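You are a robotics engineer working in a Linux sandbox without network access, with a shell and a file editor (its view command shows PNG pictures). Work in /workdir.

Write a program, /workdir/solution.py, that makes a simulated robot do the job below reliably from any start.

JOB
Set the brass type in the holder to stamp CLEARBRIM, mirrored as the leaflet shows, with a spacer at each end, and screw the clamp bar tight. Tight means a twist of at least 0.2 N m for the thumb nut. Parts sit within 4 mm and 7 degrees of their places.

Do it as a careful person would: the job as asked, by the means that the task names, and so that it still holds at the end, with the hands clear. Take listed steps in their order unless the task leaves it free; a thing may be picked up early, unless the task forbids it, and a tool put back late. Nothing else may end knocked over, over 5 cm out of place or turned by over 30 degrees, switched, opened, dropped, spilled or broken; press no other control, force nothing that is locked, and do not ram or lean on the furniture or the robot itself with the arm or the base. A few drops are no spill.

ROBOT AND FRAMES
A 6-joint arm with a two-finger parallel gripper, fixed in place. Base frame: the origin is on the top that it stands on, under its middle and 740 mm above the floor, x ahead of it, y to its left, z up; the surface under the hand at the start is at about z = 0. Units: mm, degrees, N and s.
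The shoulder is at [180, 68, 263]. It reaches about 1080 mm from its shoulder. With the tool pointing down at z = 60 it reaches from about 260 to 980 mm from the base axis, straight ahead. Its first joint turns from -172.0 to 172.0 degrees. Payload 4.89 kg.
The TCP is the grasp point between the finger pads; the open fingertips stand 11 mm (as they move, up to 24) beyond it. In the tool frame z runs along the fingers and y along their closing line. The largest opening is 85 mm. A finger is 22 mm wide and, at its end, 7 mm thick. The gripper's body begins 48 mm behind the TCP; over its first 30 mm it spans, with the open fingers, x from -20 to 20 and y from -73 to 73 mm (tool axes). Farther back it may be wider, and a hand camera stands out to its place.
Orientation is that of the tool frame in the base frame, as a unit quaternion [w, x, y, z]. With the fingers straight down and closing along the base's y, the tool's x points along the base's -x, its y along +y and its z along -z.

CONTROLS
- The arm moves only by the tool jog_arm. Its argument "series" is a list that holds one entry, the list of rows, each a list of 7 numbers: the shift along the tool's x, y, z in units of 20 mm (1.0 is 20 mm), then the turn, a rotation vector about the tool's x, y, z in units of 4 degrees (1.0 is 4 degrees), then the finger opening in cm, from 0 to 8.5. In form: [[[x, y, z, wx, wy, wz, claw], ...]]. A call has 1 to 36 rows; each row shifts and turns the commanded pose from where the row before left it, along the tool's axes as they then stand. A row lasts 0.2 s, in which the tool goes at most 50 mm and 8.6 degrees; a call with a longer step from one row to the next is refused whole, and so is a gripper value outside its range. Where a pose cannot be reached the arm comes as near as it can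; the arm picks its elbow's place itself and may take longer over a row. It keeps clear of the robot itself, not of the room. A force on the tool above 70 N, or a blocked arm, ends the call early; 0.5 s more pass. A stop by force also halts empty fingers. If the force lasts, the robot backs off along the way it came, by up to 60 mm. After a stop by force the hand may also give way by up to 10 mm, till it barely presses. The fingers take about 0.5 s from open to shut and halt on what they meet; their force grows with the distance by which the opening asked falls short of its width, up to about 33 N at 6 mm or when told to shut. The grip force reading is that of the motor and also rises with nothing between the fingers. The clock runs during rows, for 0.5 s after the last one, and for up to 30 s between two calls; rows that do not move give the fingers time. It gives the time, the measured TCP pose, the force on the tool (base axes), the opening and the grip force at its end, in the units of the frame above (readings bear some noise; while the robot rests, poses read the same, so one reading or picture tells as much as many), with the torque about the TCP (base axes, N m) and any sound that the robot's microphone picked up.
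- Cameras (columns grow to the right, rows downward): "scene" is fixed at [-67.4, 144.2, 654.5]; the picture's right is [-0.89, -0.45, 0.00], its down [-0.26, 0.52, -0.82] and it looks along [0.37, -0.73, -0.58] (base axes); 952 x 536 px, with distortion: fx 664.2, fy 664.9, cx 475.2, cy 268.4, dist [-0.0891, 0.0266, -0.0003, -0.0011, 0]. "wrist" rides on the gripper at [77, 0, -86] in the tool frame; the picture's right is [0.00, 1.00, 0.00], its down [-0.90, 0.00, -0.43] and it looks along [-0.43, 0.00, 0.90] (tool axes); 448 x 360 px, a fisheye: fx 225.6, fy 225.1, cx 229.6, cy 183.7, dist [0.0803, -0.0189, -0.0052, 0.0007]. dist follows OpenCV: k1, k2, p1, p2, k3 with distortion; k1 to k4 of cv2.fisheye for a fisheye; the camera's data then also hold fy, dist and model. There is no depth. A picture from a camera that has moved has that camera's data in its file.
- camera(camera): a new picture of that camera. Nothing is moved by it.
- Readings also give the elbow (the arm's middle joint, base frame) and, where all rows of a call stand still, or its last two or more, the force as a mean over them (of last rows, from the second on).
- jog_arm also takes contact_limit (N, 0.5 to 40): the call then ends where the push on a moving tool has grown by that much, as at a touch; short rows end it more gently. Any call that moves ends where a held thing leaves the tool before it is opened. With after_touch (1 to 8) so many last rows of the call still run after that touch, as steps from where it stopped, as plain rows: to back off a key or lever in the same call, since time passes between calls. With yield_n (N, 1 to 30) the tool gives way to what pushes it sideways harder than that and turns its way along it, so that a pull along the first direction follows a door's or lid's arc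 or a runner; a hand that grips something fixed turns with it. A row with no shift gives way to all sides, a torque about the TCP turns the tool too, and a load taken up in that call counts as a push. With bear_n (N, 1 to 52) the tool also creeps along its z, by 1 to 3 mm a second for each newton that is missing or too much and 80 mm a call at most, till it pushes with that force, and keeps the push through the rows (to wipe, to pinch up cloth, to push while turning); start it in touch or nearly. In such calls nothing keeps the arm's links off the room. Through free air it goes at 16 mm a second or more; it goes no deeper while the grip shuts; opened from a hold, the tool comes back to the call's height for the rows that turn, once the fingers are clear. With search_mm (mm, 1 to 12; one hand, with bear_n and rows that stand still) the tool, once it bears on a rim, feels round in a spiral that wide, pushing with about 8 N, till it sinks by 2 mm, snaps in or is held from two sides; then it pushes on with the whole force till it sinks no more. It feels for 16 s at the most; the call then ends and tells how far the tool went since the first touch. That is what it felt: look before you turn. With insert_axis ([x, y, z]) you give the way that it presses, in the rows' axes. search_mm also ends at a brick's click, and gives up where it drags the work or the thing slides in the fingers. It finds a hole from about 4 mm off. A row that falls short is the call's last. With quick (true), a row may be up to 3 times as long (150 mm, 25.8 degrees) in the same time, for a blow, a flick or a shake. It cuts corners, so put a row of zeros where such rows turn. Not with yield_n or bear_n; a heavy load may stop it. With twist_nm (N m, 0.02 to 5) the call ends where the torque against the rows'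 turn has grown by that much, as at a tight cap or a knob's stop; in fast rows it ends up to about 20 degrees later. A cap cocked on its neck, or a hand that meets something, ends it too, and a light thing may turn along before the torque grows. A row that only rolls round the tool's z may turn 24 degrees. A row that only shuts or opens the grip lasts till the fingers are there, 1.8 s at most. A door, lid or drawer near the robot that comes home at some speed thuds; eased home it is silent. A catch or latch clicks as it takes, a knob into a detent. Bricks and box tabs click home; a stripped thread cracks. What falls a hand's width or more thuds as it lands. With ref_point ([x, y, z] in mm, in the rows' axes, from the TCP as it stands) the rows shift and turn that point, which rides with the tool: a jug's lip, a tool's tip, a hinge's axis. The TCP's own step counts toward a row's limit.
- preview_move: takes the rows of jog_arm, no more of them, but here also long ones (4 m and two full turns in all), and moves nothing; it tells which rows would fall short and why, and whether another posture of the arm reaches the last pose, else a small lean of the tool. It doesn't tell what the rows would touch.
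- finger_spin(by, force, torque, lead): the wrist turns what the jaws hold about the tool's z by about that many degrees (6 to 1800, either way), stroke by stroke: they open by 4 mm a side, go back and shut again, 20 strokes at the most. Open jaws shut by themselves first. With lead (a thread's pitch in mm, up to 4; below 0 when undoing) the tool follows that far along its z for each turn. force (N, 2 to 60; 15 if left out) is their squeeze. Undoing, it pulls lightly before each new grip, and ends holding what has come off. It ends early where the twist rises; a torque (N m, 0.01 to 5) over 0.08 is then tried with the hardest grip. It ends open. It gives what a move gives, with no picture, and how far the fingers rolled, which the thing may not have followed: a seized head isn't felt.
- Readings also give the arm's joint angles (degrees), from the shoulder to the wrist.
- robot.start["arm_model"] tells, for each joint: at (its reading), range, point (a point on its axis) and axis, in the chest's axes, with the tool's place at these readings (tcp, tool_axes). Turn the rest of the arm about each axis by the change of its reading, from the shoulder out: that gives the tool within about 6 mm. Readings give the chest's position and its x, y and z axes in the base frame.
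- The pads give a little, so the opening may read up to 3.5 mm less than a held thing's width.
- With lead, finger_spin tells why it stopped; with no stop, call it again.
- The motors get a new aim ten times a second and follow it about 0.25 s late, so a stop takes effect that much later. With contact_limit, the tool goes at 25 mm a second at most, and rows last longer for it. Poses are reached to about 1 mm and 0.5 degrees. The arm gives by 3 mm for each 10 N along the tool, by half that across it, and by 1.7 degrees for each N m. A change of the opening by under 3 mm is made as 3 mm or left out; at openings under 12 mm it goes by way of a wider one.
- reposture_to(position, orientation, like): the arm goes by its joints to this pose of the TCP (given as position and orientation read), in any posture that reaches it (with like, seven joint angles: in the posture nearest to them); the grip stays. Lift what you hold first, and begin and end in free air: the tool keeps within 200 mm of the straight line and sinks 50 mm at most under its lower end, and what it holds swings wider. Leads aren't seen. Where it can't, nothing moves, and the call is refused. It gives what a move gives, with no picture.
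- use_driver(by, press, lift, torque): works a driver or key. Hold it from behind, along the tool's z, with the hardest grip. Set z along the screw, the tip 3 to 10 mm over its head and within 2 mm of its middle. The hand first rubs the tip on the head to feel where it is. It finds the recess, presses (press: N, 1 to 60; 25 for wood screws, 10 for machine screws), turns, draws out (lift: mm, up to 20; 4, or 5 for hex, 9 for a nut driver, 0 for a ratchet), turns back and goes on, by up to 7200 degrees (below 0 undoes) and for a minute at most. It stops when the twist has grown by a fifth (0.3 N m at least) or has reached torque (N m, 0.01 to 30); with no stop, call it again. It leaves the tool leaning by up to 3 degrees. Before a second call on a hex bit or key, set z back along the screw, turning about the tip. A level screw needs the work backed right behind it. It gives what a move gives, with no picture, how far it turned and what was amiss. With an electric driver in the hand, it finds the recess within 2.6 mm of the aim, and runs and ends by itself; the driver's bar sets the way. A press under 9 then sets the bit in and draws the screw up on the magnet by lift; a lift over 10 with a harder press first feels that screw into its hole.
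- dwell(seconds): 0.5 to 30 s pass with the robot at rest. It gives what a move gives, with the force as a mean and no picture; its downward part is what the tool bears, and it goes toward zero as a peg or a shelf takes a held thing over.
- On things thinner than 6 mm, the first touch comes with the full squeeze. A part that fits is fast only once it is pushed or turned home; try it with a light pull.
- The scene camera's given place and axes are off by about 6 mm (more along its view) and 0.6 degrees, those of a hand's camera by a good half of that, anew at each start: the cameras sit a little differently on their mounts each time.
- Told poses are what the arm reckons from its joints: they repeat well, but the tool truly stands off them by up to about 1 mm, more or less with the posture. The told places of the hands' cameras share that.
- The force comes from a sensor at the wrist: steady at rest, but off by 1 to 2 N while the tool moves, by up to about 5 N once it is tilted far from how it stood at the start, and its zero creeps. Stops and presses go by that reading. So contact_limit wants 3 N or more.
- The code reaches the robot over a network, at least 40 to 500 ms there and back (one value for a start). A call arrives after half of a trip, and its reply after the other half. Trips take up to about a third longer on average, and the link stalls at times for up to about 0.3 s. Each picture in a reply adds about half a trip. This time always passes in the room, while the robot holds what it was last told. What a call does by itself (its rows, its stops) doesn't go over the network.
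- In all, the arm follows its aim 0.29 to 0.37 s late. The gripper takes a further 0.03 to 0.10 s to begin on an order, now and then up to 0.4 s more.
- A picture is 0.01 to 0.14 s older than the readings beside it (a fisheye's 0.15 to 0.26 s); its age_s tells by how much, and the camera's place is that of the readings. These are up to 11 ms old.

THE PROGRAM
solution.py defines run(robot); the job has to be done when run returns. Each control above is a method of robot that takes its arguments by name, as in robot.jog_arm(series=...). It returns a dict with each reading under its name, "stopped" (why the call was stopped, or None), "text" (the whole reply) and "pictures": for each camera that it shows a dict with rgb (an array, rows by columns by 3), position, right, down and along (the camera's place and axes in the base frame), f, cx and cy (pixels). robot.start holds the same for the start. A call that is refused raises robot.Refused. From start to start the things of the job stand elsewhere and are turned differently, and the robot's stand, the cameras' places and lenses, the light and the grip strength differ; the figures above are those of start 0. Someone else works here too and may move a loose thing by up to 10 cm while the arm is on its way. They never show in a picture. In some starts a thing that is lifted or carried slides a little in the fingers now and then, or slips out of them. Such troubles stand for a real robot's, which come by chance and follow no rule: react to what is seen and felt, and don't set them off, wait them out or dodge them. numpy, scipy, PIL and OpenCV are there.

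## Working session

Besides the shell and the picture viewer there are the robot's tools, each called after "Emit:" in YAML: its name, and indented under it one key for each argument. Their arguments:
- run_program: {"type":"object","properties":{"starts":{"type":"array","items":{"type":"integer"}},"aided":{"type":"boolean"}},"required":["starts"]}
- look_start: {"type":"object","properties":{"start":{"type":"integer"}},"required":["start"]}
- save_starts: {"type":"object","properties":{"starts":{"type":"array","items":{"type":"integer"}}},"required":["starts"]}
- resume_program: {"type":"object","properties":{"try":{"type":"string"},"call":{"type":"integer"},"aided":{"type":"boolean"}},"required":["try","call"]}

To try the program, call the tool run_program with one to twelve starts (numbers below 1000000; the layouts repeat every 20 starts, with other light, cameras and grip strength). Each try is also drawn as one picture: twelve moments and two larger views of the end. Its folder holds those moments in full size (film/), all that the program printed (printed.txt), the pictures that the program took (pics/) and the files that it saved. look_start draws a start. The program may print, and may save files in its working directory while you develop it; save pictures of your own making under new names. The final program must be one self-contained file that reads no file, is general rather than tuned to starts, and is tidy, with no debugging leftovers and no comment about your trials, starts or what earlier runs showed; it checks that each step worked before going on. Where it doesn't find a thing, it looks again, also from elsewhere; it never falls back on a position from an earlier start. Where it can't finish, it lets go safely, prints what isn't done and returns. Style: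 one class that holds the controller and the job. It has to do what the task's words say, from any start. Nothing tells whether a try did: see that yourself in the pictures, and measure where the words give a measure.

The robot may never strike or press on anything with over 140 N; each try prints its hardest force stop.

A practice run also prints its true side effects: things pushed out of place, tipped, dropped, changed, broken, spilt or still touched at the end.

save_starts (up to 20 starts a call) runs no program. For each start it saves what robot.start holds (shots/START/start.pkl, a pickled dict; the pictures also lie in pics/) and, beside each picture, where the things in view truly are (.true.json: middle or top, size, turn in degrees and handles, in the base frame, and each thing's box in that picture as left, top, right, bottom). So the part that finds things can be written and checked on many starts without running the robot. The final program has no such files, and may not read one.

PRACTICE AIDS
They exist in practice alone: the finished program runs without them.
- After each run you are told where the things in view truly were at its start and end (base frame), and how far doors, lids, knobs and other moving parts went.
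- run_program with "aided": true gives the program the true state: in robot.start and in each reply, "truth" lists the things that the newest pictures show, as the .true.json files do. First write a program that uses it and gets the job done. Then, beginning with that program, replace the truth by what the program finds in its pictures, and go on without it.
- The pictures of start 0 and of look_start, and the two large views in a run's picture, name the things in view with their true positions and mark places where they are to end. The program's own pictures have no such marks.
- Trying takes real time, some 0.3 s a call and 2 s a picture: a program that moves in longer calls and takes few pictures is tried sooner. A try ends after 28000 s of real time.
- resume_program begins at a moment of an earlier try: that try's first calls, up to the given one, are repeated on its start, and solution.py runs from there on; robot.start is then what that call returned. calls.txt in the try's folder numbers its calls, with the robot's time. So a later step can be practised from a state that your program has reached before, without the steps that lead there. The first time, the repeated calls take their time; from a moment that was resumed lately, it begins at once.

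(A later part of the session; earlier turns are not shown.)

Emit:
run_program:
  starts: [124,125,126,127,128,129,130,131,136,137,138,139]
  aided: false

```text
start 124: the program ran to its end; ended at 1373 s after 640 calls; force stops 0; side effects: none; picture: runs/034_start124/film.png
truly, at the start (base frame, mm): end spacer middle [217.0, 822.0, 10.0], turned -84.0 degrees; letter c type middle [33.0, 413.0, 12.0], turned -68.0 degrees; letter l type middle [60.0, 791.0, 12.0], turned 63.0 degrees; letter e type middle [55.0, 845.0, 12.0], turned -155.0 degrees; letter a type middle [244.0, 866.0, 12.0], turned -117.0 degrees; letter r type middle [74.0, 509.0, 12.0], turned -144.0 degrees; letter b type middle [27.0, 557.0, 12.0], turned -92.0 degrees; letter r type middle [187.0, 437.0, 12.0], turned 94.0 degrees; letter i type middle [116.0, 799.0, 12.0], turned 62.0 degrees; letter m type middle [24.0, 502.0, 12.0], turned -91.0 degrees; end spacer middle [169.0, 340.0, 10.0], turned 167.0 degrees; clamp bar middle [-36.0, 544.0, 6.0], turned -98.0 degrees; thumb nut middle [277.0, 582.0, 7.0], turned -47.0 degrees; thumb nut middle [-5.0, 812.0, 7.0], turned 91.0 degrees; proof card middle [359.0, 370.0, 72.0], turned -90.0 degrees; foil roll middle [425.0, 100.0, 40.0], turned -90.0 degrees
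truly, at the end (base frame, mm): end spacer middle [141.0, 684.0, 28.0], turned -90.0 degrees; letter c type middle [140.0, 530.0, 30.0], turned -90.0 degrees; letter l type middle [140.0, 547.0, 30.0], turned -90.0 degrees; letter e type middle [140.0, 562.0, 30.0], turned -90.0 degrees; letter a type middle [140.0, 580.0, 30.0], turned -90.0 degrees; letter r type middle [140.0, 598.0, 30.0], turned -90.0 degrees; letter b type middle [140.0, 616.0, 30.0], turned -90.0 degrees; letter r type middle [140.0, 633.0, 30.0], turned -90.0 degrees; letter i type middle [140.0, 647.0, 30.0], turned -90.0 degrees; letter m type middle [141.0, 665.0, 30.0], turned -90.0 degrees; end spacer middle [140.0, 513.0, 28.0], turned 90.0 degrees; clamp bar middle [116.0, 600.0, 20.0], turned -90.0 degrees; thumb nut middle [116.0, 471.0, 32.0], turned 81.0 degrees; thumb nut middle [116.0, 729.0, 32.0], turned 173.0 degrees; letter p type middle [35.0, 687.0, 12.0], turned -94.0 degrees; letter t type middle [95.0, 375.0, 12.0], turned -90.0 degrees
CLEARBRIM is set and clamped.

start 125: the program ran to its end; ended at 1777 s after 895 calls; force stops 0; side effects: none; picture: runs/034_start125/film.png
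truly, at the start (base frame, mm): end spacer middle [760.0, -327.0, 10.0], turned 177.0 degrees; letter c type middle [457.0, -90.0, 12.0], turned -107.0 degrees; letter l type middle [779.0, -60.0, 12.0], turned 159.0 degrees; letter e type middle [837.0, -227.0, 12.0], turned -13.0 degrees; letter a type middle [845.0, -324.0, 12.0], turned -58.0 degrees; letter r type middle [506.0, -139.0, 12.0], turned -169.0 degrees; letter b type middle [624.0, -159.0, 12.0], turned -166.0 degrees; letter r type middle [422.0, -174.0, 12.0], turned 154.0 degrees; letter i type middle [738.0, -163.0, 12.0], turned 5.0 degrees; letter m type middle [569.0, -175.0, 12.0], turned -173.0 degrees; end spacer middle [348.0, -113.0, 10.0], turned -155.0 degrees; clamp bar middle [595.0, 25.0, 6.0], turned 130.0 degrees; thumb nut middle [374.0, -274.0, 7.0], turned -80.0 degrees; thumb nut middle [900.0, -186.0, 7.0], turned 40.0 degrees; letter t type middle [375.0, -195.0, 12.0], turned -180.0 degrees
truly, at the end (base frame, mm): end spacer middle [684.0, -240.0, 28.0], turned 0.0 degrees; letter c type middle [530.0, -240.0, 30.0], turned -180.0 degrees; letter l type middle [547.0, -240.0, 30.0], turned -180.0 degrees; letter e type middle [562.0, -240.0, 30.0], turned -180.0 degrees; letter a type middle [580.0, -240.0, 30.0], turned -180.0 degrees; letter r type middle [599.0, -240.0, 30.0], turned -180.0 degrees; letter b type middle [616.0, -240.0, 30.0], turned -180.0 degrees; letter r type middle [633.0, -240.0, 30.0], turned -180.0 degrees; letter i type middle [647.0, -240.0, 30.0], turned 0.0 degrees; letter m type middle [665.0, -240.0, 30.0], turned -180.0 degrees; end spacer middle [513.0, -240.0, 28.0], turned 0.0 degrees; clamp bar middle [600.0, -216.0, 20.0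], turned -180.0 degrees; thumb nut middle [471.0, -216.0, 32.0], turned -158.0 degrees; thumb nut middle [729.0, -216.0, 32.0], turned 118.0 degrees; letter p type middle [687.0, -135.0, 12.0], turned 176.0 degrees; leaflet middle [766.0, -485.0, 133.0], turned 177.0 degrees
Mishap: the spacer did not reach the slot's floor
Mishap: the spacer did not reach the slot's floor
Mishap: the fingers did not get round the E
Mishap: the R did not reach the slot's floor
Mishap: the R did not reach the slot's floor
CLEARBRIM is set and clamped.

start 126: the program ran to its end; ended at 1592 s after 836 calls; force stops 0; side effects: none; picture: runs/034_start126/film.png
truly, at the start (base frame, mm): end spacer middle [544.0, -749.0, 10.0], turned 68.0 degrees; letter c type middle [191.0, -385.0, 12.0], turned -80.0 degrees; letter l type middle [423.0, -761.0, 12.0], turned -16.0 degrees; letter e type middle [284.0, -800.0, 12.0], turned -93.0 degrees; letter a type middle [389.0, -888.0, 12.0], turned -98.0 degrees; letter r type middle [281.0, -473.0, 12.0], turned 131.0 degrees; letter b type middle [371.0, -531.0, 12.0], turned -92.0 degrees; letter r type middle [149.0, -320.0, 12.0], turned 54.0 degrees; letter i type middle [453.0, -701.0, 12.0], turned -83.0 degrees; letter m type middle [304.0, -518.0, 12.0], turned -57.0 degrees; end spacer middle [72.0, -347.0, 10.0], turned -49.0 degrees; clamp bar middle [397.0, -415.0, 6.0], turned -26.0 degrees; thumb nut middle [259.0, -749.0, 7.0], turned -19.0 degrees; thumb nut middle [436.0, -603.0, 7.0], turned -11.0 degrees; letter p type middle [390.0, -581.0, 12.0], turned 131.0 degrees
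truly, at the end (base frame, mm): end spacer middle [314.0, -654.0, 28.0], turned -45.0 degrees; letter c type middle [205.0, -545.0, 30.0], turned 135.0 degrees; letter l type middle [217.0, -556.0, 30.0], turned 135.0 degrees; letter e type middle [228.0, -567.0, 30.0], turned 135.0 degrees; letter a type middle [240.0, -580.0, 30.0], turned 135.0 degrees; letter r type middle [253.0, -593.0, 30.0], turned 135.0 degrees; letter b type middle [265.0, -605.0, 30.0], turned 135.0 degrees; letter r type middle [277.0, -617.0, 30.0], turned 135.0 degrees; letter i type middle [288.0, -628.0, 30.0], turned -45.0 degrees; letter m type middle [300.0, -640.0, 30.0], turned 135.0 degrees; end spacer middle [193.0, -533.0, 28.0], turned -45.0 degrees; clamp bar middle [271.0, -577.0, 20.0], turned 135.0 degrees; thumb nut middle [181.0, -486.0, 32.0], turned 50.0 degrees; thumb nut middle [363.0, -668.0, 32.0], turned 79.0 degrees; letter p type middle [390.0, -581.0, 12.0], turned 131.0 degrees; leaflet middle [190.0, -907.0, 133.0], turned 133.0 degrees
Mishap: the E slipped in the fingers
Mishap: the I slipped in the fingers
CLEARBRIM is set and clamped.

start 127: the program ran to its end; ended at 1475 s after 811 calls; force stops 0; side effects: none; picture: runs/034_start127/film.png
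truly, at the start (base frame, mm): end spacer middle [289.0, -242.0, 10.0], turned -169.0 degrees; letter c type middle [183.0, -670.0, 12.0], turned -23.0 degrees; letter l type middle [258.0, -343.0, 12.0], turned 24.0 degrees; letter e type middle [282.0, -293.0, 12.0], turned -5.0 degrees; letter a type middle [369.0, -399.0, 12.0], turned -177.0 degrees; letter r type middle [356.0, -496.0, 12.0], turned -134.0 degrees; letter b type middle [218.0, -607.0, 12.0], turned 179.0 degrees; letter r type middle [368.0, -704.0, 12.0], turned -82.0 degrees; letter i type middle [178.0, -420.0, 12.0], turned 98.0 degrees; letter m type middle [206.0, -543.0, 12.0], turned -63.0 degrees; end spacer middle [417.0, -823.0, 10.0], turned -166.0 degrees; clamp bar middle [88.0, -556.0, 6.0], turned -72.0 degrees; thumb nut middle [203.0, -830.0, 7.0], turned -3.0 degrees; thumb nut middle [154.0, -233.0, 7.0], turned -83.0 degrees; letter p type middle [185.0, -463.0, 12.0], turned -94.0 degrees
truly, at the end (base frame, mm): end spacer middle [290.0, -465.0, 28.0], turned -90.0 degrees; letter c type middle [290.0, -620.0, 30.0], turned -90.0 degrees; letter l type middle [290.0, -603.0, 30.0], turned -90.0 degrees; letter e type middle [290.0, -588.0, 30.0], turned -90.0 degrees; letter a type middle [290.0, -570.0, 30.0], turned -90.0 degrees; letter r type middle [290.0, -551.0, 30.0], turned -90.0 degrees; letter b type middle [290.0, -534.0, 30.0], turned -90.0 degrees; letter r type middle [290.0, -517.0, 30.0], turned -90.0 degrees; letter i type middle [290.0, -503.0, 30.0], turned 90.0 degrees; letter m type middle [290.0, -485.0, 30.0], turned -90.0 degrees; end spacer middle [290.0, -637.0, 28.0], turned 90.0 degrees; clamp bar middle [266.0, -550.0, 20.0], turned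 -90.0 degrees; thumb nut middle [266.0, -679.0, 32.0], turned -96.0 degrees; thumb nut middle [266.0, -421.0, 32.0], turned 165.0 degrees; letter p type middle [185.0, -463.0, 12.0], turned -94.0 degrees; leaflet middle [525.0, -374.0, 133.0], turned -86.0 degrees
CLEARBRIM is set and clamped.

start 128: the program ran to its end; ended at 1507 s after 643 calls; force stops 0; side effects: none; picture: runs/034_start128/film.png
truly, at the start (base frame, mm): end spacer middle [822.0, -133.0, 10.0], turned 178.0 degrees; letter c type middle [435.0, -162.0, 12.0], turned 69.0 degrees; letter l type middle [787.0, -211.0, 12.0], turned 127.0 degrees; letter e type middle [782.0, -127.0, 12.0], turned -48.0 degrees; letter a type middle [784.0, -284.0, 12.0], turned 30.0 degrees; letter r type middle [613.0, -119.0, 12.0], turned -177.0 degrees; letter b type middle [640.0, -166.0, 12.0], turned 3.0 degrees; letter r type middle [553.0, -292.0, 12.0], turned -119.0 degrees; letter i type middle [865.0, -195.0, 12.0], turned 0.0 degrees; letter m type middle [572.0, -150.0, 12.0], turned 158.0 degrees; end spacer middle [300.0, -57.0, 10.0], turned 4.0 degrees; clamp bar middle [557.0, -21.0, 6.0], turned 8.0 degrees; thumb nut middle [271.0, -324.0, 7.0], turned 39.0 degrees; thumb nut middle [939.0, -161.0, 7.0], turned -130.0 degrees; proof card middle [370.0, -459.0, 72.0], turned -180.0 degrees; foil roll middle [100.0, -525.0, 40.0], turned -180.0 degrees
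truly, at the end (base frame, mm): end spacer middle [684.0, -240.0, 28.0], turned -180.0 degrees; letter c type middle [530.0, -240.0, 30.0], turned -180.0 degrees; letter l type middle [547.0, -240.0, 30.0], turned -180.0 degrees; letter e type middle [562.0, -240.0, 30.0], turned -180.0 degrees; letter a type middle [580.0, -240.0, 30.0], turned -180.0 degrees; letter r type middle [633.0, -240.0, 30.0], turned -180.0 degrees; letter b type middle [616.0, -240.0, 30.0], turned -180.0 degrees; letter r type middle [599.0, -240.0, 30.0], turned -180.0 degrees; letter i type middle [648.0, -240.0, 30.0], turned -180.0 degrees; letter m type middle [665.0, -240.0, 30.0], turned -180.0 degrees; end spacer middle [513.0, -240.0, 28.0], turned -180.0 degrees; clamp bar middle [600.0, -216.0, 20.0], turned 0.0 degrees; thumb nut middle [471.0, -216.0, 32.0], turned 137.0 degrees; thumb nut middle [729.0, -216.0, 32.0], turned -26.0 degrees; letter p type middle [687.0, -135.0, 12.0], turned 176.0 degrees; leaflet middle [793.0, -427.0, 133.0], turned -180.0 degrees
CLEARBRIM is set and clamped.

start 129: the program ran to its end; ended at 1282 s after 613 calls; force stops 0; side effects: none; picture: runs/034_start129/film.png
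truly, at the start (base frame, mm): end spacer middle [821.0, -294.0, 10.0], turned -34.0 degrees; letter c type middle [373.0, -43.0, 12.0], turned 71.0 degrees; letter l type middle [683.0, 8.0, 12.0], turned 159.0 degrees; letter e type middle [739.0, -191.0, 12.0], turned 155.0 degrees; letter a type middle [662.0, -285.0, 12.0], turned -150.0 degrees; letter r type middle [451.0, -123.0, 12.0], turned 16.0 degrees; letter b type middle [583.0, -102.0, 12.0], turned 10.0 degrees; letter r type middle [414.0, -261.0, 12.0], turned -141.0 degrees; letter i type middle [647.0, -30.0, 12.0], turned 167.0 degrees; letter m type middle [545.0, -53.0, 12.0], turned 16.0 degrees; end spacer middle [311.0, -218.0, 10.0], turned 62.0 degrees; clamp bar middle [435.0, 33.0, 6.0], turned -8.0 degrees; thumb nut middle [583.0, -240.0, 7.0], turned 119.0 degrees; thumb nut middle [804.0, -89.0, 7.0], turned 42.0 degrees; letter t type middle [325.0, -145.0, 12.0], turned -180.0 degrees; letter p type middle [637.0, -85.0, 12.0], turned 176.0 degrees
truly, at the end (base frame, mm): end spacer middle [634.0, -190.0, 28.0], turned 0.0 degrees; letter c type middle [480.0, -190.0, 30.0], turned -180.0 degrees; letter l type middle [497.0, -190.0, 30.0], turned 180.0 degrees; letter e type middle [512.0, -190.0, 30.0], turned 180.0 degrees; letter a type middle [530.0, -190.0, 30.0], turned 180.0 degrees; letter r type middle [548.0, -190.0, 30.0], turned 180.0 degrees; letter b type middle [566.0, -190.0, 30.0], turned 180.0 degrees; letter r type middle [583.0, -190.0, 30.0], turned 180.0 degrees; letter i type middle [597.0, -190.0, 30.0], turned 180.0 degrees; letter m type middle [615.0, -190.0, 30.0], turned 180.0 degrees; end spacer middle [463.0, -190.0, 28.0], turned 0.0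 degrees; clamp bar middle [550.0, -166.0, 20.0], turned 180.0 degrees; thumb nut middle [421.0, -166.0, 32.0], turned -168.0 degrees; thumb nut middle [679.0, -166.0, 32.0], turned 131.0 degrees; letter p type middle [637.0, -85.0, 12.0], turned 176.0 degrees; leaflet middle [708.0, -450.0, 133.0], turned 175.0 degrees
Mishap: the B slipped in the fingers
CLEARBRIM is set and clamped.

start 130: the program ran to its end; ended at 1587 s after 828 calls; force stops 0; side effects: none; picture: runs/034_start130/film.png
truly, at the start (base frame, mm): end spacer middle [881.0, -94.0, 10.0], turned -159.0 degrees; letter c type middle [464.0, -83.0, 12.0], turned -81.0 degrees; letter l type middle [837.0, -99.0, 12.0], turned -94.0 degrees; letter e type middle [897.0, -144.0, 12.0], turned 38.0 degrees; letter a type middle [785.0, -231.0, 12.0], turned -155.0 degrees; letter r type middle [520.0, -104.0, 12.0], turned 116.0 degrees; letter b type middle [642.0, -40.0, 12.0], turned 177.0 degrees; letter r type middle [432.0, -268.0, 12.0], turned 93.0 degrees; letter i type middle [773.0, -109.0, 12.0], turned 152.0 degrees; letter m type middle [567.0, -96.0, 12.0], turned -147.0 degrees; end spacer middle [322.0, -90.0, 10.0], turned -94.0 degrees; clamp bar middle [596.0, 74.0, 6.0], turned -163.0 degrees; thumb nut middle [336.0, -49.0, 7.0], turned -158.0 degrees; thumb nut middle [594.0, -258.0, 7.0], turned -2.0 degrees; letter p type middle [687.0, -85.0, 12.0], turned 176.0 degrees; letter t type middle [375.0, -145.0, 12.0], turned -180.0 degrees
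truly, at the end (base frame, mm): end spacer middle [685.0, -190.0, 28.0], turned 180.0 degrees; letter c type middle [530.0, -190.0, 30.0], turned -180.0 degrees; letter l type middle [547.0, -190.0, 30.0], turned -180.0 degrees; letter e type middle [562.0, -190.0, 30.0], turned -180.0 degrees; letter a type middle [580.0, -190.0, 30.0], turned -180.0 degrees; letter r type middle [599.0, -190.0, 30.0], turned -180.0 degrees; letter b type middle [616.0, -190.0, 30.0], turned -180.0 degrees; letter r type middle [633.0, -190.0, 30.0], turned -180.0 degrees; letter i type middle [648.0, -190.0, 30.0], turned 1.0 degrees; letter m type middle [665.0, -190.0, 30.0], turned -180.0 degrees; end spacer middle [513.0, -190.0, 28.0], turned -180.0 degrees; clamp bar middle [600.0, -166.0, 20.0], turned -180.0 degrees; thumb nut middle [729.0, -166.0, 32.0], turned 57.0 degrees; thumb nut middle [471.0, -166.0, 32.0], turned 69.0 degrees; letter p type middle [687.0, -85.0, 12.0], turned 176.0 degrees; leaflet middle [750.0, -434.0, 133.0], turned -167.0 degrees
Mishap: the fingers did not close squarely on the I
Mishap: the M slipped in the fingers
CLEARBRIM is set and clamped.

start 131: the program ran to its end; ended at 1538 s after 697 calls; force stops 0; side effects: none; picture: runs/034_start131/film.png
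truly, at the start (base frame, mm): end spacer middle [868.0, -315.0, 10.0], turned 175.0 degrees; letter c type middle [341.0, -140.0, 12.0], turned 77.0 degrees; letter l type middle [709.0, -51.0, 12.0], turned 10.0 degrees; letter e type middle [800.0, -276.0, 12.0], turned -170.0 degrees; letter a type middle [668.0, -309.0, 12.0], turned -74.0 degrees; letter r type middle [514.0, -139.0, 12.0], turned -47.0 degrees; letter b type middle [461.0, -171.0, 12.0], turned -167.0 degrees; letter r type middle [379.0, -316.0, 12.0], turned 150.0 degrees; letter i type middle [754.0, -84.0, 12.0], turned 146.0 degrees; letter m type middle [531.0, -91.0, 12.0], turned -146.0 degrees; end spacer middle [228.0, -47.0, 10.0], turned -50.0 degrees; clamp bar middle [500.0, -10.0, 6.0], turned -10.0 degrees; thumb nut middle [505.0, -287.0, 7.0], turned 125.0 degrees; thumb nut middle [699.0, -147.0, 7.0], turned -172.0 degrees; letter p type middle [637.0, -135.0, 12.0], turned 176.0 degrees; letter t type middle [325.0, -195.0, 12.0], turned -180.0 degrees
truly, at the end (base frame, mm): end spacer middle [634.0, -240.0, 28.0], turned -180.0 degrees; letter c type middle [480.0, -240.0, 30.0], turned -180.0 degrees; letter l type middle [497.0, -240.0, 30.0], turned -180.0 degrees; letter e type middle [512.0, -240.0, 30.0], turned -180.0 degrees; letter a type middle [530.0, -240.0, 30.0], turned -180.0 degrees; letter r type middle [549.0, -240.0, 30.0], turned -180.0 degrees; letter b type middle [566.0, -239.0, 30.0], turned -180.0 degrees; letter r type middle [583.0, -240.0, 30.0], turned -180.0 degrees; letter i type middle [597.0, -240.0, 30.0], turned 0.0 degrees; letter m type middle [615.0, -240.0, 30.0], turned -180.0 degrees; end spacer middle [463.0, -240.0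, 28.0], turned -180.0 degrees; clamp bar middle [550.0, -216.0, 20.0], turned 0.0 degrees; thumb nut middle [421.0, -216.0, 32.0], turned 177.0 degrees; thumb nut middle [679.0, -216.0, 32.0], turned -65.0 degrees; letter p type middle [637.0, -135.0, 12.0], turned 176.0 degrees; letter t type middle [325.0, -195.0, 12.0], turned -180.0 degrees
Mishap: the bar slipped in the fingers
CLEARBRIM is set and clamped.

start 136: the program ran to its end; ended at 1970 s after 995 calls; force stops 1, the hardest at 70 N; side effects: none; picture: runs/034_start136/film.png
truly, at the start (base frame, mm): end spacer middle [791.0, -244.0, 10.0], turned -132.0 degrees; letter c type middle [329.0, -39.0, 12.0], turned -59.0 degrees; letter l type middle [747.0, -159.0, 12.0], turned -141.0 degrees; letter e type middle [742.0, -233.0, 12.0], turned 153.0 degrees; letter a type middle [677.0, -251.0, 12.0], turned -50.0 degrees; letter r type middle [443.0, -82.0, 12.0], turned -41.0 degrees; letter b type middle [574.0, -117.0, 12.0], turned 120.0 degrees; letter r type middle [328.0, -223.0, 12.0], turned -84.0 degrees; letter i type middle [733.0, -68.0, 12.0], turned 138.0 degrees; letter m type middle [489.0, -70.0, 12.0], turned 152.0 degrees; end spacer middle [367.0, -162.0, 10.0], turned 82.0 degrees; clamp bar middle [554.0, 34.0, 6.0], turned 175.0 degrees; thumb nut middle [174.0, -266.0, 7.0], turned -165.0 degrees; thumb nut middle [557.0, -275.0, 7.0], turned -100.0 degrees; leaflet middle [703.0, -492.0, 133.0], turned 178.0 degrees; proof card middle [320.0, -409.0, 72.0], turned -180.0 degrees
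truly, at the end (base frame, mm): end spacer middle [634.0, -190.0, 28.0], turned -180.0 degrees; letter c type middle [480.0, -190.0, 30.0], turned -180.0 degrees; letter l type middle [497.0, -190.0, 30.0], turned -180.0 degrees; letter e type middle [512.0, -190.0, 30.0], turned -180.0 degrees; letter a type middle [530.0, -190.0, 30.0], turned -180.0 degrees; letter r type middle [549.0, -190.0, 30.0], turned -180.0 degrees; letter b type middle [566.0, -190.0, 30.0], turned -180.0 degrees; letter r type middle [583.0, -190.0, 30.0], turned -180.0 degrees; letter i type middle [597.0, -190.0, 30.0], turned -180.0 degrees; letter m type middle [615.0, -190.0, 30.0], turned -180.0 degrees; end spacer middle [463.0, -190.0, 28.0], turned -180.0 degrees; clamp bar middle [550.0, -166.0, 20.0], turned -180.0 degrees; thumb nut middle [679.0, -166.0, 32.0], turned 54.0 degrees; thumb nut middle [421.0, -166.0, 32.0], turned -20.0 degrees; letter p type middle [637.0, -85.0, 12.0], turned 176.0 degrees; letter t type middle [325.0, -145.0, 12.0], turned -180.0 degrees
Mishap: the C did not reach the slot's floor
Mishap: the E slipped in the fingers
Mishap: the spacer did not reach the slot's floor
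CLEARBRIM is set and clamped.

start 137: the program ran to its end; ended at 1369 s after 646 calls; force stops 0; side effects: none; picture: runs/034_start137/film.png
truly, at the start (base frame, mm): end spacer middle [906.0, -58.0, 10.0], turned -148.0 degrees; letter c type middle [540.0, -246.0, 12.0], turned -93.0 degrees; letter l type middle [749.0, -32.0, 12.0], turned -75.0 degrees; letter e type middle [705.0, -259.0, 12.0], turned 20.0 degrees; letter a type middle [691.0, -305.0, 12.0], turned 167.0 degrees; letter r type middle [479.0, -74.0, 12.0], turned 78.0 degrees; letter b type middle [581.0, -115.0, 12.0], turned 165.0 degrees; letter r type middle [318.0, -173.0, 12.0], turned 148.0 degrees; letter i type middle [725.0, -122.0, 12.0], turned 1.0 degrees; letter m type middle [534.0, -79.0, 12.0], turned -104.0 degrees; end spacer middle [384.0, -221.0, 10.0], turned 144.0 degrees; clamp bar middle [439.0, 42.0, 6.0], turned 32.0 degrees; thumb nut middle [441.0, -248.0, 7.0], turned -110.0 degrees; thumb nut middle [801.0, -189.0, 7.0], turned -33.0 degrees; proof card middle [370.0, -409.0, 72.0], turned -180.0 degrees; letter t type middle [375.0, -145.0, 12.0], turned -180.0 degrees
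truly, at the end (base frame, mm): end spacer middle [684.0, -190.0, 28.0], turned -180.0 degrees; letter c type middle [530.0, -190.0, 30.0], turned -180.0 degrees; letter l type middle [547.0, -190.0, 30.0], turned -180.0 degrees; letter e type middle [562.0, -190.0, 30.0], turned -180.0 degrees; letter a type middle [580.0, -190.0, 30.0], turned -180.0 degrees; letter r type middle [599.0, -189.0, 30.0], turned -180.0 degrees; letter b type middle [616.0, -189.0, 30.0], turned -180.0 degrees; letter r type middle [633.0, -190.0, 30.0], turned -180.0 degrees; letter i type middle [647.0, -189.0, 30.0], turned 0.0 degrees; letter m type middle [665.0, -190.0, 30.0], turned -180.0 degrees; end spacer middle [513.0, -189.0, 28.0], turned 0.0 degrees; clamp bar middle [600.0, -166.0, 20.0], turned 0.0 degrees; thumb nut middle [471.0, -166.0, 32.0], turned -42.0 degrees; thumb nut middle [729.0, -166.0, 32.0], turned 83.0 degrees; letter p type middle [687.0, -85.0, 12.0], turned 176.0 degrees; letter t type middle [375.0, -145.0, 12.0], turned -180.0 degrees
Mishap: the fingers did not get round the B
CLEARBRIM is set and clamped.

start 138: the program ran to its end; ended at 2176 s after 1109 calls; force stops 0; side effects: none; picture: runs/034_start138/film.png
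truly, at the start (base frame, mm): end spacer middle [807.0, -119.0, 10.0], turned -37.0 degrees; letter c type middle [485.0, -294.0, 12.0], turned -61.0 degrees; letter l type middle [789.0, -167.0, 12.0], turned 126.0 degrees; letter e type middle [701.0, -301.0, 12.0], turned -113.0 degrees; letter a type middle [783.0, -285.0, 12.0], turned -150.0 degrees; letter r type middle [452.0, -104.0, 12.0], turned -147.0 degrees; letter b type middle [546.0, -87.0, 12.0], turned -174.0 degrees; letter r type middle [304.0, -197.0, 12.0], turned 125.0 degrees; letter i type middle [730.0, -156.0, 12.0], turned 149.0 degrees; letter m type middle [601.0, -110.0, 12.0], turned -90.0 degrees; end spacer middle [373.0, -148.0, 10.0], turned 50.0 degrees; clamp bar middle [479.0, -13.0, 6.0], turned 169.0 degrees; thumb nut middle [360.0, -334.0, 7.0], turned 171.0 degrees; thumb nut middle [554.0, -307.0, 7.0], turned -122.0 degrees
truly, at the end (base frame, mm): end spacer middle [687.0, -240.0, 28.0], turned 0.0 degrees; letter c type middle [533.0, -238.0, 32.0], turned -180.0 degrees; letter l type middle [549.0, -239.0, 30.0], turned 180.0 degrees; letter e type middle [565.0, -240.0, 30.0], turned 180.0 degrees; letter a type middle [583.0, -240.0, 30.0], turned 180.0 degrees; letter r type middle [601.0, -240.0, 30.0], turned 180.0 degrees; letter b type middle [618.0, -240.0, 30.0], turned 180.0 degrees; letter r type middle [635.0, -240.0, 30.0], turned 180.0 degrees; letter i type middle [650.0, -240.0, 30.0], turned 0.0 degrees; letter m type middle [667.0, -240.0, 30.0], turned 180.0 degrees; end spacer middle [513.0, -240.0, 28.0], turned -180.0 degrees; clamp bar middle [600.0, -215.0, 20.0], turned -180.0 degrees; thumb nut middle [471.0, -216.0, 32.0], turned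 -31.0 degrees; thumb nut middle [729.0, -216.0, 32.0], turned -178.0 degrees; letter t type middle [375.0, -195.0, 12.0], turned -180.0 degrees; letter p type middle [687.0, -135.0, 12.0], turned 176.0 degrees
Mishap: the R slid in the fingers
Mishap: the R slipped in the fingers
Mishap: the nut slipped in the fingers
Not done. Not in its place or not tight: C.

start 139: the program ran to its end; ended at 1720 s after 749 calls; force stops 0; side effects: none; picture: runs/034_start139/film.png
truly, at the start (base frame, mm): end spacer middle [854.0, -391.0, 10.0], turned -49.0 degrees; letter c type middle [376.0, -211.0, 12.0], turned -78.0 degrees; letter l type middle [721.0, -193.0, 12.0], turned -148.0 degrees; letter e type middle [763.0, -256.0, 12.0], turned 50.0 degrees; letter a type middle [762.0, -343.0, 12.0], turned 177.0 degrees; letter r type middle [462.0, -340.0, 12.0], turned -163.0 degrees; letter b type middle [567.0, -215.0, 12.0], turned -63.0 degrees; letter r type middle [306.0, -389.0, 12.0], turned -150.0 degrees; letter i type middle [814.0, -347.0, 12.0], turned -164.0 degrees; letter m type middle [528.0, -171.0, 12.0], turned 172.0 degrees; end spacer middle [281.0, -209.0, 10.0], turned -134.0 degrees; clamp bar middle [551.0, -109.0, 6.0], turned 174.0 degrees; thumb nut middle [360.0, -309.0, 7.0], turned -153.0 degrees; thumb nut middle [550.0, -364.0, 7.0], turned -48.0 degrees; proof card middle [320.0, -509.0, 72.0], turned -180.0 degrees; foil roll middle [50.0, -575.0, 40.0], turned -180.0 degrees
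truly, at the end (base frame, mm): end spacer middle [634.0, -290.0, 28.0], turned 0.0 degrees; letter c type middle [480.0, -290.0, 30.0], turned -180.0 degrees; letter l type middle [497.0, -290.0, 30.0], turned -180.0 degrees; letter e type middle [512.0, -290.0, 30.0], turned -180.0 degrees; letter a type middle [530.0, -290.0, 30.0], turned -180.0 degrees; letter r type middle [549.0, -290.0, 30.0], turned -180.0 degrees; letter b type middle [566.0, -290.0, 30.0], turned -180.0 degrees; letter r type middle [583.0, -290.0, 30.0], turned -180.0 degrees; letter i type middle [597.0, -290.0, 30.0], turned -180.0 degrees; letter m type middle [615.0, -290.0, 30.0], turned -180.0 degrees; end spacer middle [463.0, -290.0, 28.0], turned 0.0 degrees; clamp bar middle [550.0, -266.0, 20.0], turned 180.0 degrees; thumb nut middle [421.0, -266.0, 32.0], turned 67.0 degrees; thumb nut middle [679.0, -266.0, 32.0], turned 92.0 degrees; letter p type middle [637.0, -185.0, 12.0], turned 176.0 degrees; leaflet middle [683.0, -559.0, 133.0], turned -176.0 degrees
Mishap: the fingers did not get round the nut
CLEARBRIM is set and clamped.
```

```bash
cd /workdir/runs; grep -n -E "^(!!|> (set_piece|start_|press_|screw_|check_row|lift|drag|hunt)|< (first_amiss|examine))" 034_start138/log.txt | cut -c1-150; echo; n=$(grep -n "70 N\|force stop\|above 70\|over 70\|the limit" 034_start136/log.txt | head -1 | cut -d: -f1); echo $n; grep -n "stopped" 034_start136/log.txt | grep -v "changed by as much" | cut -c1-260
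```

```text
80:> hunt [bar [ 600.06 -130.16    0.1 ]] 
92:< examine_bar <bar [478.6  -11.92   6.1 ] up [0. 0. 1.]> 
95:> set_piece [<spacer [ 513.45 -239.84   17.9   180.05]>] 
154:> set_piece [<C [ 530.45 -239.82   17.9   180.05]>] 
215:> set_piece [<L [ 546.95 -239.81   17.9   180.05]>] 
274:> set_piece [<E [ 562.45 -239.79   17.9   180.05]>] 
335:> set_piece [<A [ 580.45 -239.78   17.9   180.05]>] 
394:> set_piece [<R [ 598.95 -239.76   17.9   180.05]>] 
427:!! Mishap: the R slid in the fingers
452:> hunt [R [690.   -70.08   0.1 ]] 
487:< examine <R [689.58 -70.06  12.42] up [0. 0. 1.]> 
490:> check_row [[<spacer [ 513.45 -239.84   17.9   180.05]> <C [ 530.45 -239.82   17.9   180.05]> <L [ 546.95 -239.81   17.9   180.05]> <E [ 562.45 -
497:< first_amiss None 
499:> set_piece [<R [ 598.95 -239.76   17.9   180.05]>] 
559:> set_piece [<B [ 615.95 -239.75   17.9   180.05]>] 
619:> set_piece [<R [ 632.95 -239.73   17.9   180.05]>] 
648:!! Mishap: the R slipped in the fingers
658:> hunt [R [ 306.22 -199.96   58.1 ]] 
699:< examine <R [ 252.11 -115.26   10.7 ] up [-1.   -0.    0.03]> 
706:> lift [<R [ 252.11 -115.26   10.7 ] up [-1.   -0.    0.03]> <R [ 252.53 -117.21    8.55] -77.87 -30 58.53 33 [ 2.2   0.   13.44] -3.92>] 
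733:> hunt [R [ 450.06 -130.3     0.1 ]] 
769:< examine <R [ 449.11 -130.71   12.51] up [0. 0. 1.]> 
772:> check_row [[<spacer [ 513.45 -239.84   17.9   180.05]> <C [ 530.45 -239.82   17.9   180.05]> <L [ 546.95 -239.81   17.9   180.05]> <E [ 562.45 -
779:< first_amiss None 
781:> set_piece [<R [ 632.95 -239.73   17.9   180.05]>] 
841:> set_piece [<I [ 647.45 -239.72   17.9   180.05]>] 
900:> set_piece [<M [ 664.95 -239.7    17.9   180.05]>] 
959:> set_piece [<spacer [ 684.45 -239.69   17.9   180.05]>] 
1021:> check_row [[<spacer [ 513.45 -239.84   17.9   180.05]> <C [ 530.45 -239.82   17.9   180.05]> <L [ 546.95 -239.81   17.9   180.05]> <E [ 562.45 
1028:< first_amiss None 
1030:> start_bar [<bar [ 600.13 -215.16   14.1   180.05]>] 
1076:> press_bar [<bar [ 600.13 -215.16   14.1   180.05]>] 
1095:> start_nut [<nut [ 471.33 -215.28   26.1   180.05]>] 
1125:!! Mishap: the nut slipped in the fingers
1135:> hunt [nut [ 553.87 -305.96   49.2 ]] 
1181:< examine <nut [ 518.51 -324.89    7.4 ] up [ 0.  0. -1.]> 
1189:> lift [<nut [ 518.51 -324.89    7.4 ] up [ 0.  0. -1.]> <nut [ 524.44 -323.99   11.26] 8.69 60 -30.00 37 [ 3.86 -0.    6.8 ] 5.18>] 
1399:> hunt [nut [629.98 -40.13   0.1 ]] 
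1434:< examine None 
1466:< examine None 
1500:< examine <nut [631.01 -38.47  12.17] up [-1.  0.  0.]> 
1507:> lift [<nut [631.01 -38.47  12.17] up [-1.  0.  0.]> <nut [634.01 -33.28   7.05] 60.00 -30 60.00 38 [ 5.12  0.   12.5 ] -3.98>] 
1534:> hunt [nut [629.98 -40.13   0.1 ]] 
1570:< examine <nut [629.8  -40.07   6.65] up [0. 0. 1.]> 
1573:> start_nut [<nut [ 471.33 -215.28   26.1   180.05]>] 
1616:> screw_down [<nut [ 471.33 -215.28   26.1   180.05]>] 
1684:> start_nut [<nut [ 728.93 -215.05   26.1   180.05]>] 
1725:> screw_down [<nut [ 728.93 -215.05   26.1   180.05]>] 
1807:< first_amiss <C [ 530.45 -239.82   17.9   180.05]> 
1809:!! Not done. Not in its place or not tight: C.

1606
717:   #428 jog_arm t=690 [588.4, -151.4, 80.9] F [0.5, -0.8, 0.2] Tz 0.0 gap 0.0 stopped in row 8: the held thing left the tool; the commanded pose is  {'stopped in row 8': 'the held thing left the tool; the commanded pose is now the measured one'}
```

View /workdir/runs/034_start138/film.png

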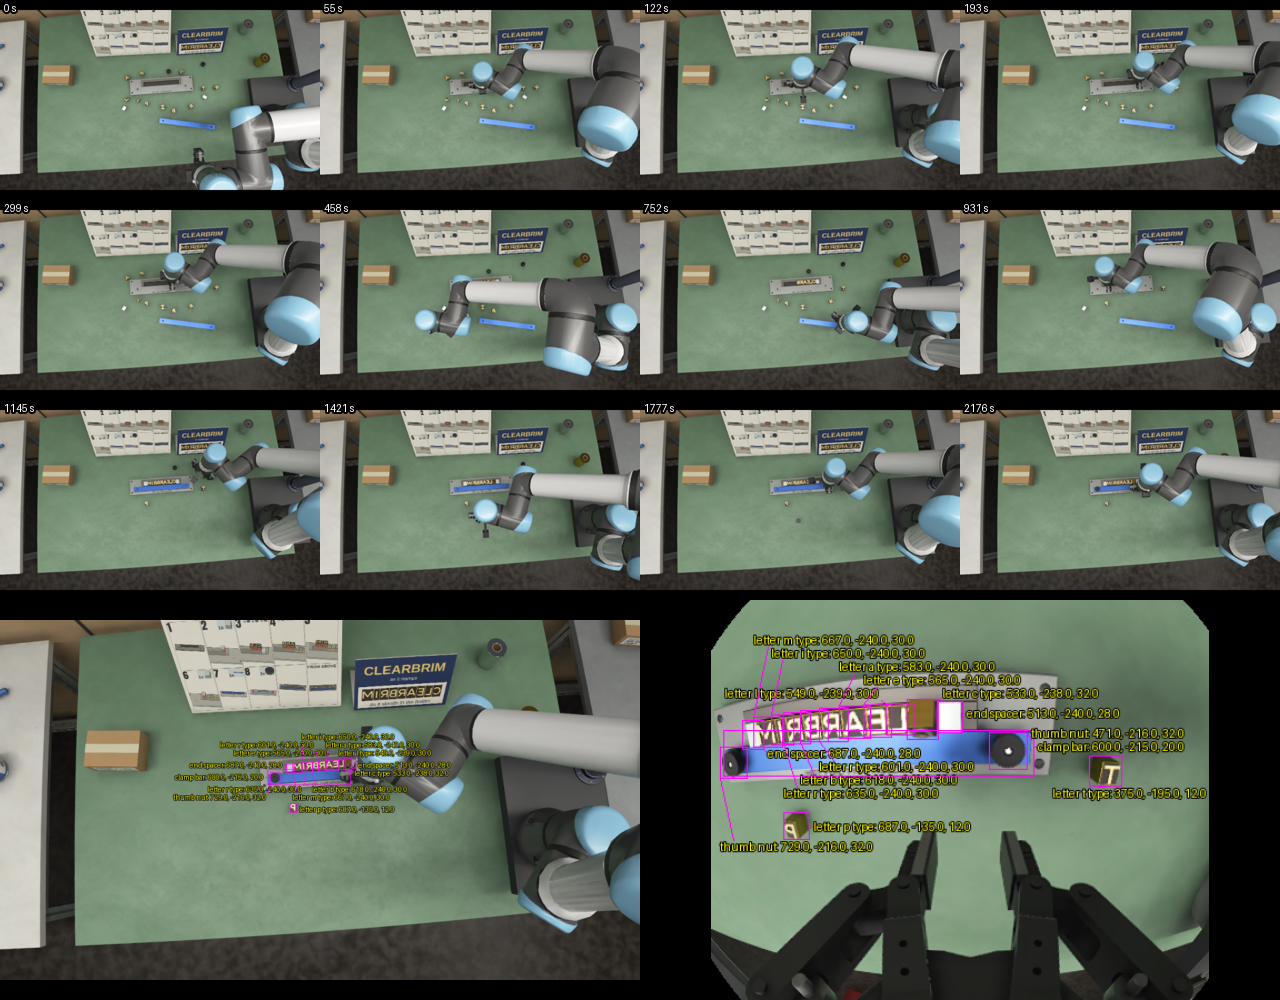

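```bash
cd /workdir/runs; sed -n 1110,1404p 034_start138/log.txt | grep -v "preview" | cut -c1-170 | grep -v -E "^(< lose|> lose)" | awk 'NR<=16 || NR>48'; sed -n 1189,1404p 034_start138/log.txt | grep preview | cut -c9-90 | sed 's/^[0-9]* //' | sort | uniq -c | sort -rn | head -5
```

```text
> choose_grip [<nut [ 554.05 -306.16    0.1    41.84] 0.86> [ 471.33 -215.28   26.1   180.05]] 
< choose_grip <nut [ 554.05 -306.16    0.1    71.84] 0 [ 554.05 -306.16    4.1 ] 2.06> 
> grasp [<nut [ 554.05 -306.16    0.1    41.84] 0.86> <nut [ 554.05 -306.16    0.1    71.84] 0 [ 554.05 -306.16    4.1 ] 2.06> [ 554.05 -306.16   55.  ]] 
   #597 jog_arm t=1076 [554.4, -306.2, 78.8] F [-0.2, 0.6, 0.6] Tz 0.02 gap 32.3  
   #598 jog_arm{'contact_limit': 5} t=1080 [554.2, -306.3, 27.7] F [-0.5, 0.2, 0.5] Tz 0.03 gap 32.3  
   #599 jog_arm t=1082 [554.2, -306.4, 27.8] F [-0.9, 0.3, 0.3] Tz 0.04 gap 24.4  
   #600 view 111
   #601 jog_arm t=1084 [554.2, -306.3, 33.5] F [-0.4, 0.2, 0.4] Tz 0.02 gap 24.4  
< grasp None [ 0.05 -0.    3.51]
< take None 
> carry [[ 471.33 -215.28   26.1   180.05] 46.00] 
   #602 jog_arm t=1086 [553.9, -306.0, 73.3] F [-0.4, 0.2, 0.2] Tz 0.03 gap 0.0 stopped in row 2: the held thing left the tool; the commanded pose is  {'stopped in row 2'
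!! Mishap: the nut slipped in the fingers
> let_go [] 
   #603 dwell{'seconds': 0.6} t=1088 [553.9, -306.0, 73.2] F [-0.6, 0.0, -0.2] Tz 0.01 gap 0.0  
   #604 jog_arm t=1089 [553.9, -306.0, 73.1] F [-0.5, 0.2, 0.1] Tz 0.03 gap 24.8  
   #636 jog_arm t=1135 [491.1, -202.4, 90.0] F [-0.7, 0.3, 0.3] Tz 0.02 gap 39.9  
   #637 view 118
   #639 jog_arm t=1142 [397.2, -260.8, 90.6] F [-0.5, 0.3, -0.1] Tz 0.03 gap 39.9  
   #640 jog_arm t=1143 [396.9, -296.9, 90.5] F [-0.2, 0.5, 0.4] Tz 0.02 gap 39.9  
   #641 view 119
   #643 jog_arm t=1145 [397.2, -260.4, 90.4] F [-0.7, 0.2, 0.8] Tz 0.03 gap 39.9  
   #644 jog_arm t=1148 [451.1, -219.3, 89.8] F [-0.8, -0.2, 1.0] Tz 0.04 gap 39.9  
   #645 view 120
< views_round [V V V V V V V V] 
< examine <nut [ 518.51 -324.89    7.4 ] up [ 0.  0. -1.]> 
< hunt <nut [ 518.51 -324.89    7.4 ] up [ 0.  0. -1.]> 
> choose_roll [<nut [ 518.51 -324.89    7.4 ] up [ 0.  0. -1.]>] 
< choose_roll <nut [ 524.44 -323.99   11.26] 8.69 60 -30.00 37 [ 3.86 -0.    6.8 ] 5.18> 
> lift [<nut [ 518.51 -324.89    7.4 ] up [ 0.  0. -1.]> <nut [ 524.44 -323.99   11.26] 8.69 60 -30.00 37 [ 3.86 -0.    6.8 ] 5.18>] 
   #648 jog_arm t=1173 [512.6, -262.3, 86.4] F [-1.5, 1.1, 0.6] Tz -0.05 gap 39.9  
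   #649 jog_arm t=1175 [503.9, -263.1, 77.0] F [-1.7, 0.5, 0.3] Tz -0.05 gap 39.9  
   #650 jog_arm t=1177 [503.9, -327.0, 75.7] F [-1.7, 0.9, -0.1] Tz -0.11 gap 39.9  
   #651 jog_arm t=1179 [503.9, -327.0, 75.7] F [-1.7, 0.8, 0.1] Tz -0.1 gap 36.8  
   #652 jog_arm{'contact_limit': 5} t=1183 [504.0, -326.7, 21.9] F [-1.9, 0.8, 0.4] Tz -0.1 gap 36.8  
   #653 jog_arm t=1185 [504.1, -326.7, 22.0] F [-1.6, 1.0, 0.8] Tz -0.1 gap 25.6  
   #654 jog_arm t=1186 [504.1, -327.1, 27.9] F [-2.4, 0.6, -0.7] Tz -0.11 gap 25.6  
   #655 jog_arm t=1188 [503.9, -327.0, 76.3] F [-1.7, 1.0, -0.5] Tz -0.14 gap 25.6  
< lift None 
> put_aside [] 
> carry [[ 629.98  -40.13    0.1  -122.59] 46.00] 
   #836 jog_arm t=1266 [504.3, -272.7, 66.2] F [-2.0, 0.3, -0.5] Tz -0.03 gap 24.4  {'out of reach, approached as far as the arm can': "row 3 (row 3: the arm would meet t
   #837 jog_arm t=1268 [512.2, -262.0, 74.2] F [-0.9, 0.9, -0.9] Tz -0.03 gap 23.9  
   #838 jog_arm t=1276 [617.9, -58.7, 74.3] F [-1.3, -1.0, -0.3] Tz -0.01 gap 23.9  
   #839 jog_arm t=1278 [620.7, -53.9, 74.0] F [-1.5, -1.5, -1.1] Tz 0.0 gap 23.9  
< carry 6.90 
> touch_down [6.90 8] 
   #840 jog_arm{'contact_limit': 5} t=1282 [621.3, -53.6, 30.8] F [-1.3, -0.7, -0.7] Tz -0.02 gap 23.9  
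   #841 jog_arm{'contact_limit': 3} t=1284 [621.5, -53.7, 28.3] F [-1.7, -0.8, -0.1] Tz -0.04 gap 23.9 stopped in row 9: the force on the tool changed by as much as was a
   #842 jog_arm{'contact_limit': 3} t=1286 [621.6, -53.2, 28.3] F [-2.0, -0.2, 0.2] Tz -0.04 gap 23.9 stopped in row 5: the force on the tool changed by as much as was as
< touch_down 0.59 
> release [] 
   #843 jog_arm t=1288 [621.6, -53.3, 28.2] F [-1.7, -0.5, -0.1] Tz -0.04 gap 31.9  
   #844 jog_arm t=1290 [621.4, -53.2, 75.4] F [-1.5, -0.9, -0.8] Tz -0.04 gap 31.9  
   #845 jog_arm t=1291 [621.5, -53.2, 75.4] F [-1.6, -1.1, -0.8] Tz -0.04 gap 39.9  
< release None 
< put_aside None 
> hunt [nut [629.98 -40.13   0.1 ]] 
   #846 jog_arm t=1293 [621.5, -53.2, 75.4] F [-1.4, -1.0, -0.9] Tz -0.03 gap 39.9  
   #848 jog_arm t=1294 [621.2, -53.2, 151.2] F [-1.1, -1.3, -0.8] Tz -0.01 gap 39.9  
   #849 jog_arm t=1300 [629.6, -87.0, 153.7] F [-0.8, 0.6, 0.5] Tz 0.05 gap 39.9  
   #850 view 121
    175 preview would fall short: row 1 (row 1: the arm would meet the robot
      2 preview would fall short: row 1, 12, 13 (row 1: the arm would meet t
      1 preview would fall short: row 1, 14, 15 (row 1: the arm would meet t
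      1 preview would fall short: row 1, 13, 14 (row 1: the arm would meet t
      1 preview would fall short: row 1, 13 (row 1: the arm would meet the r
```

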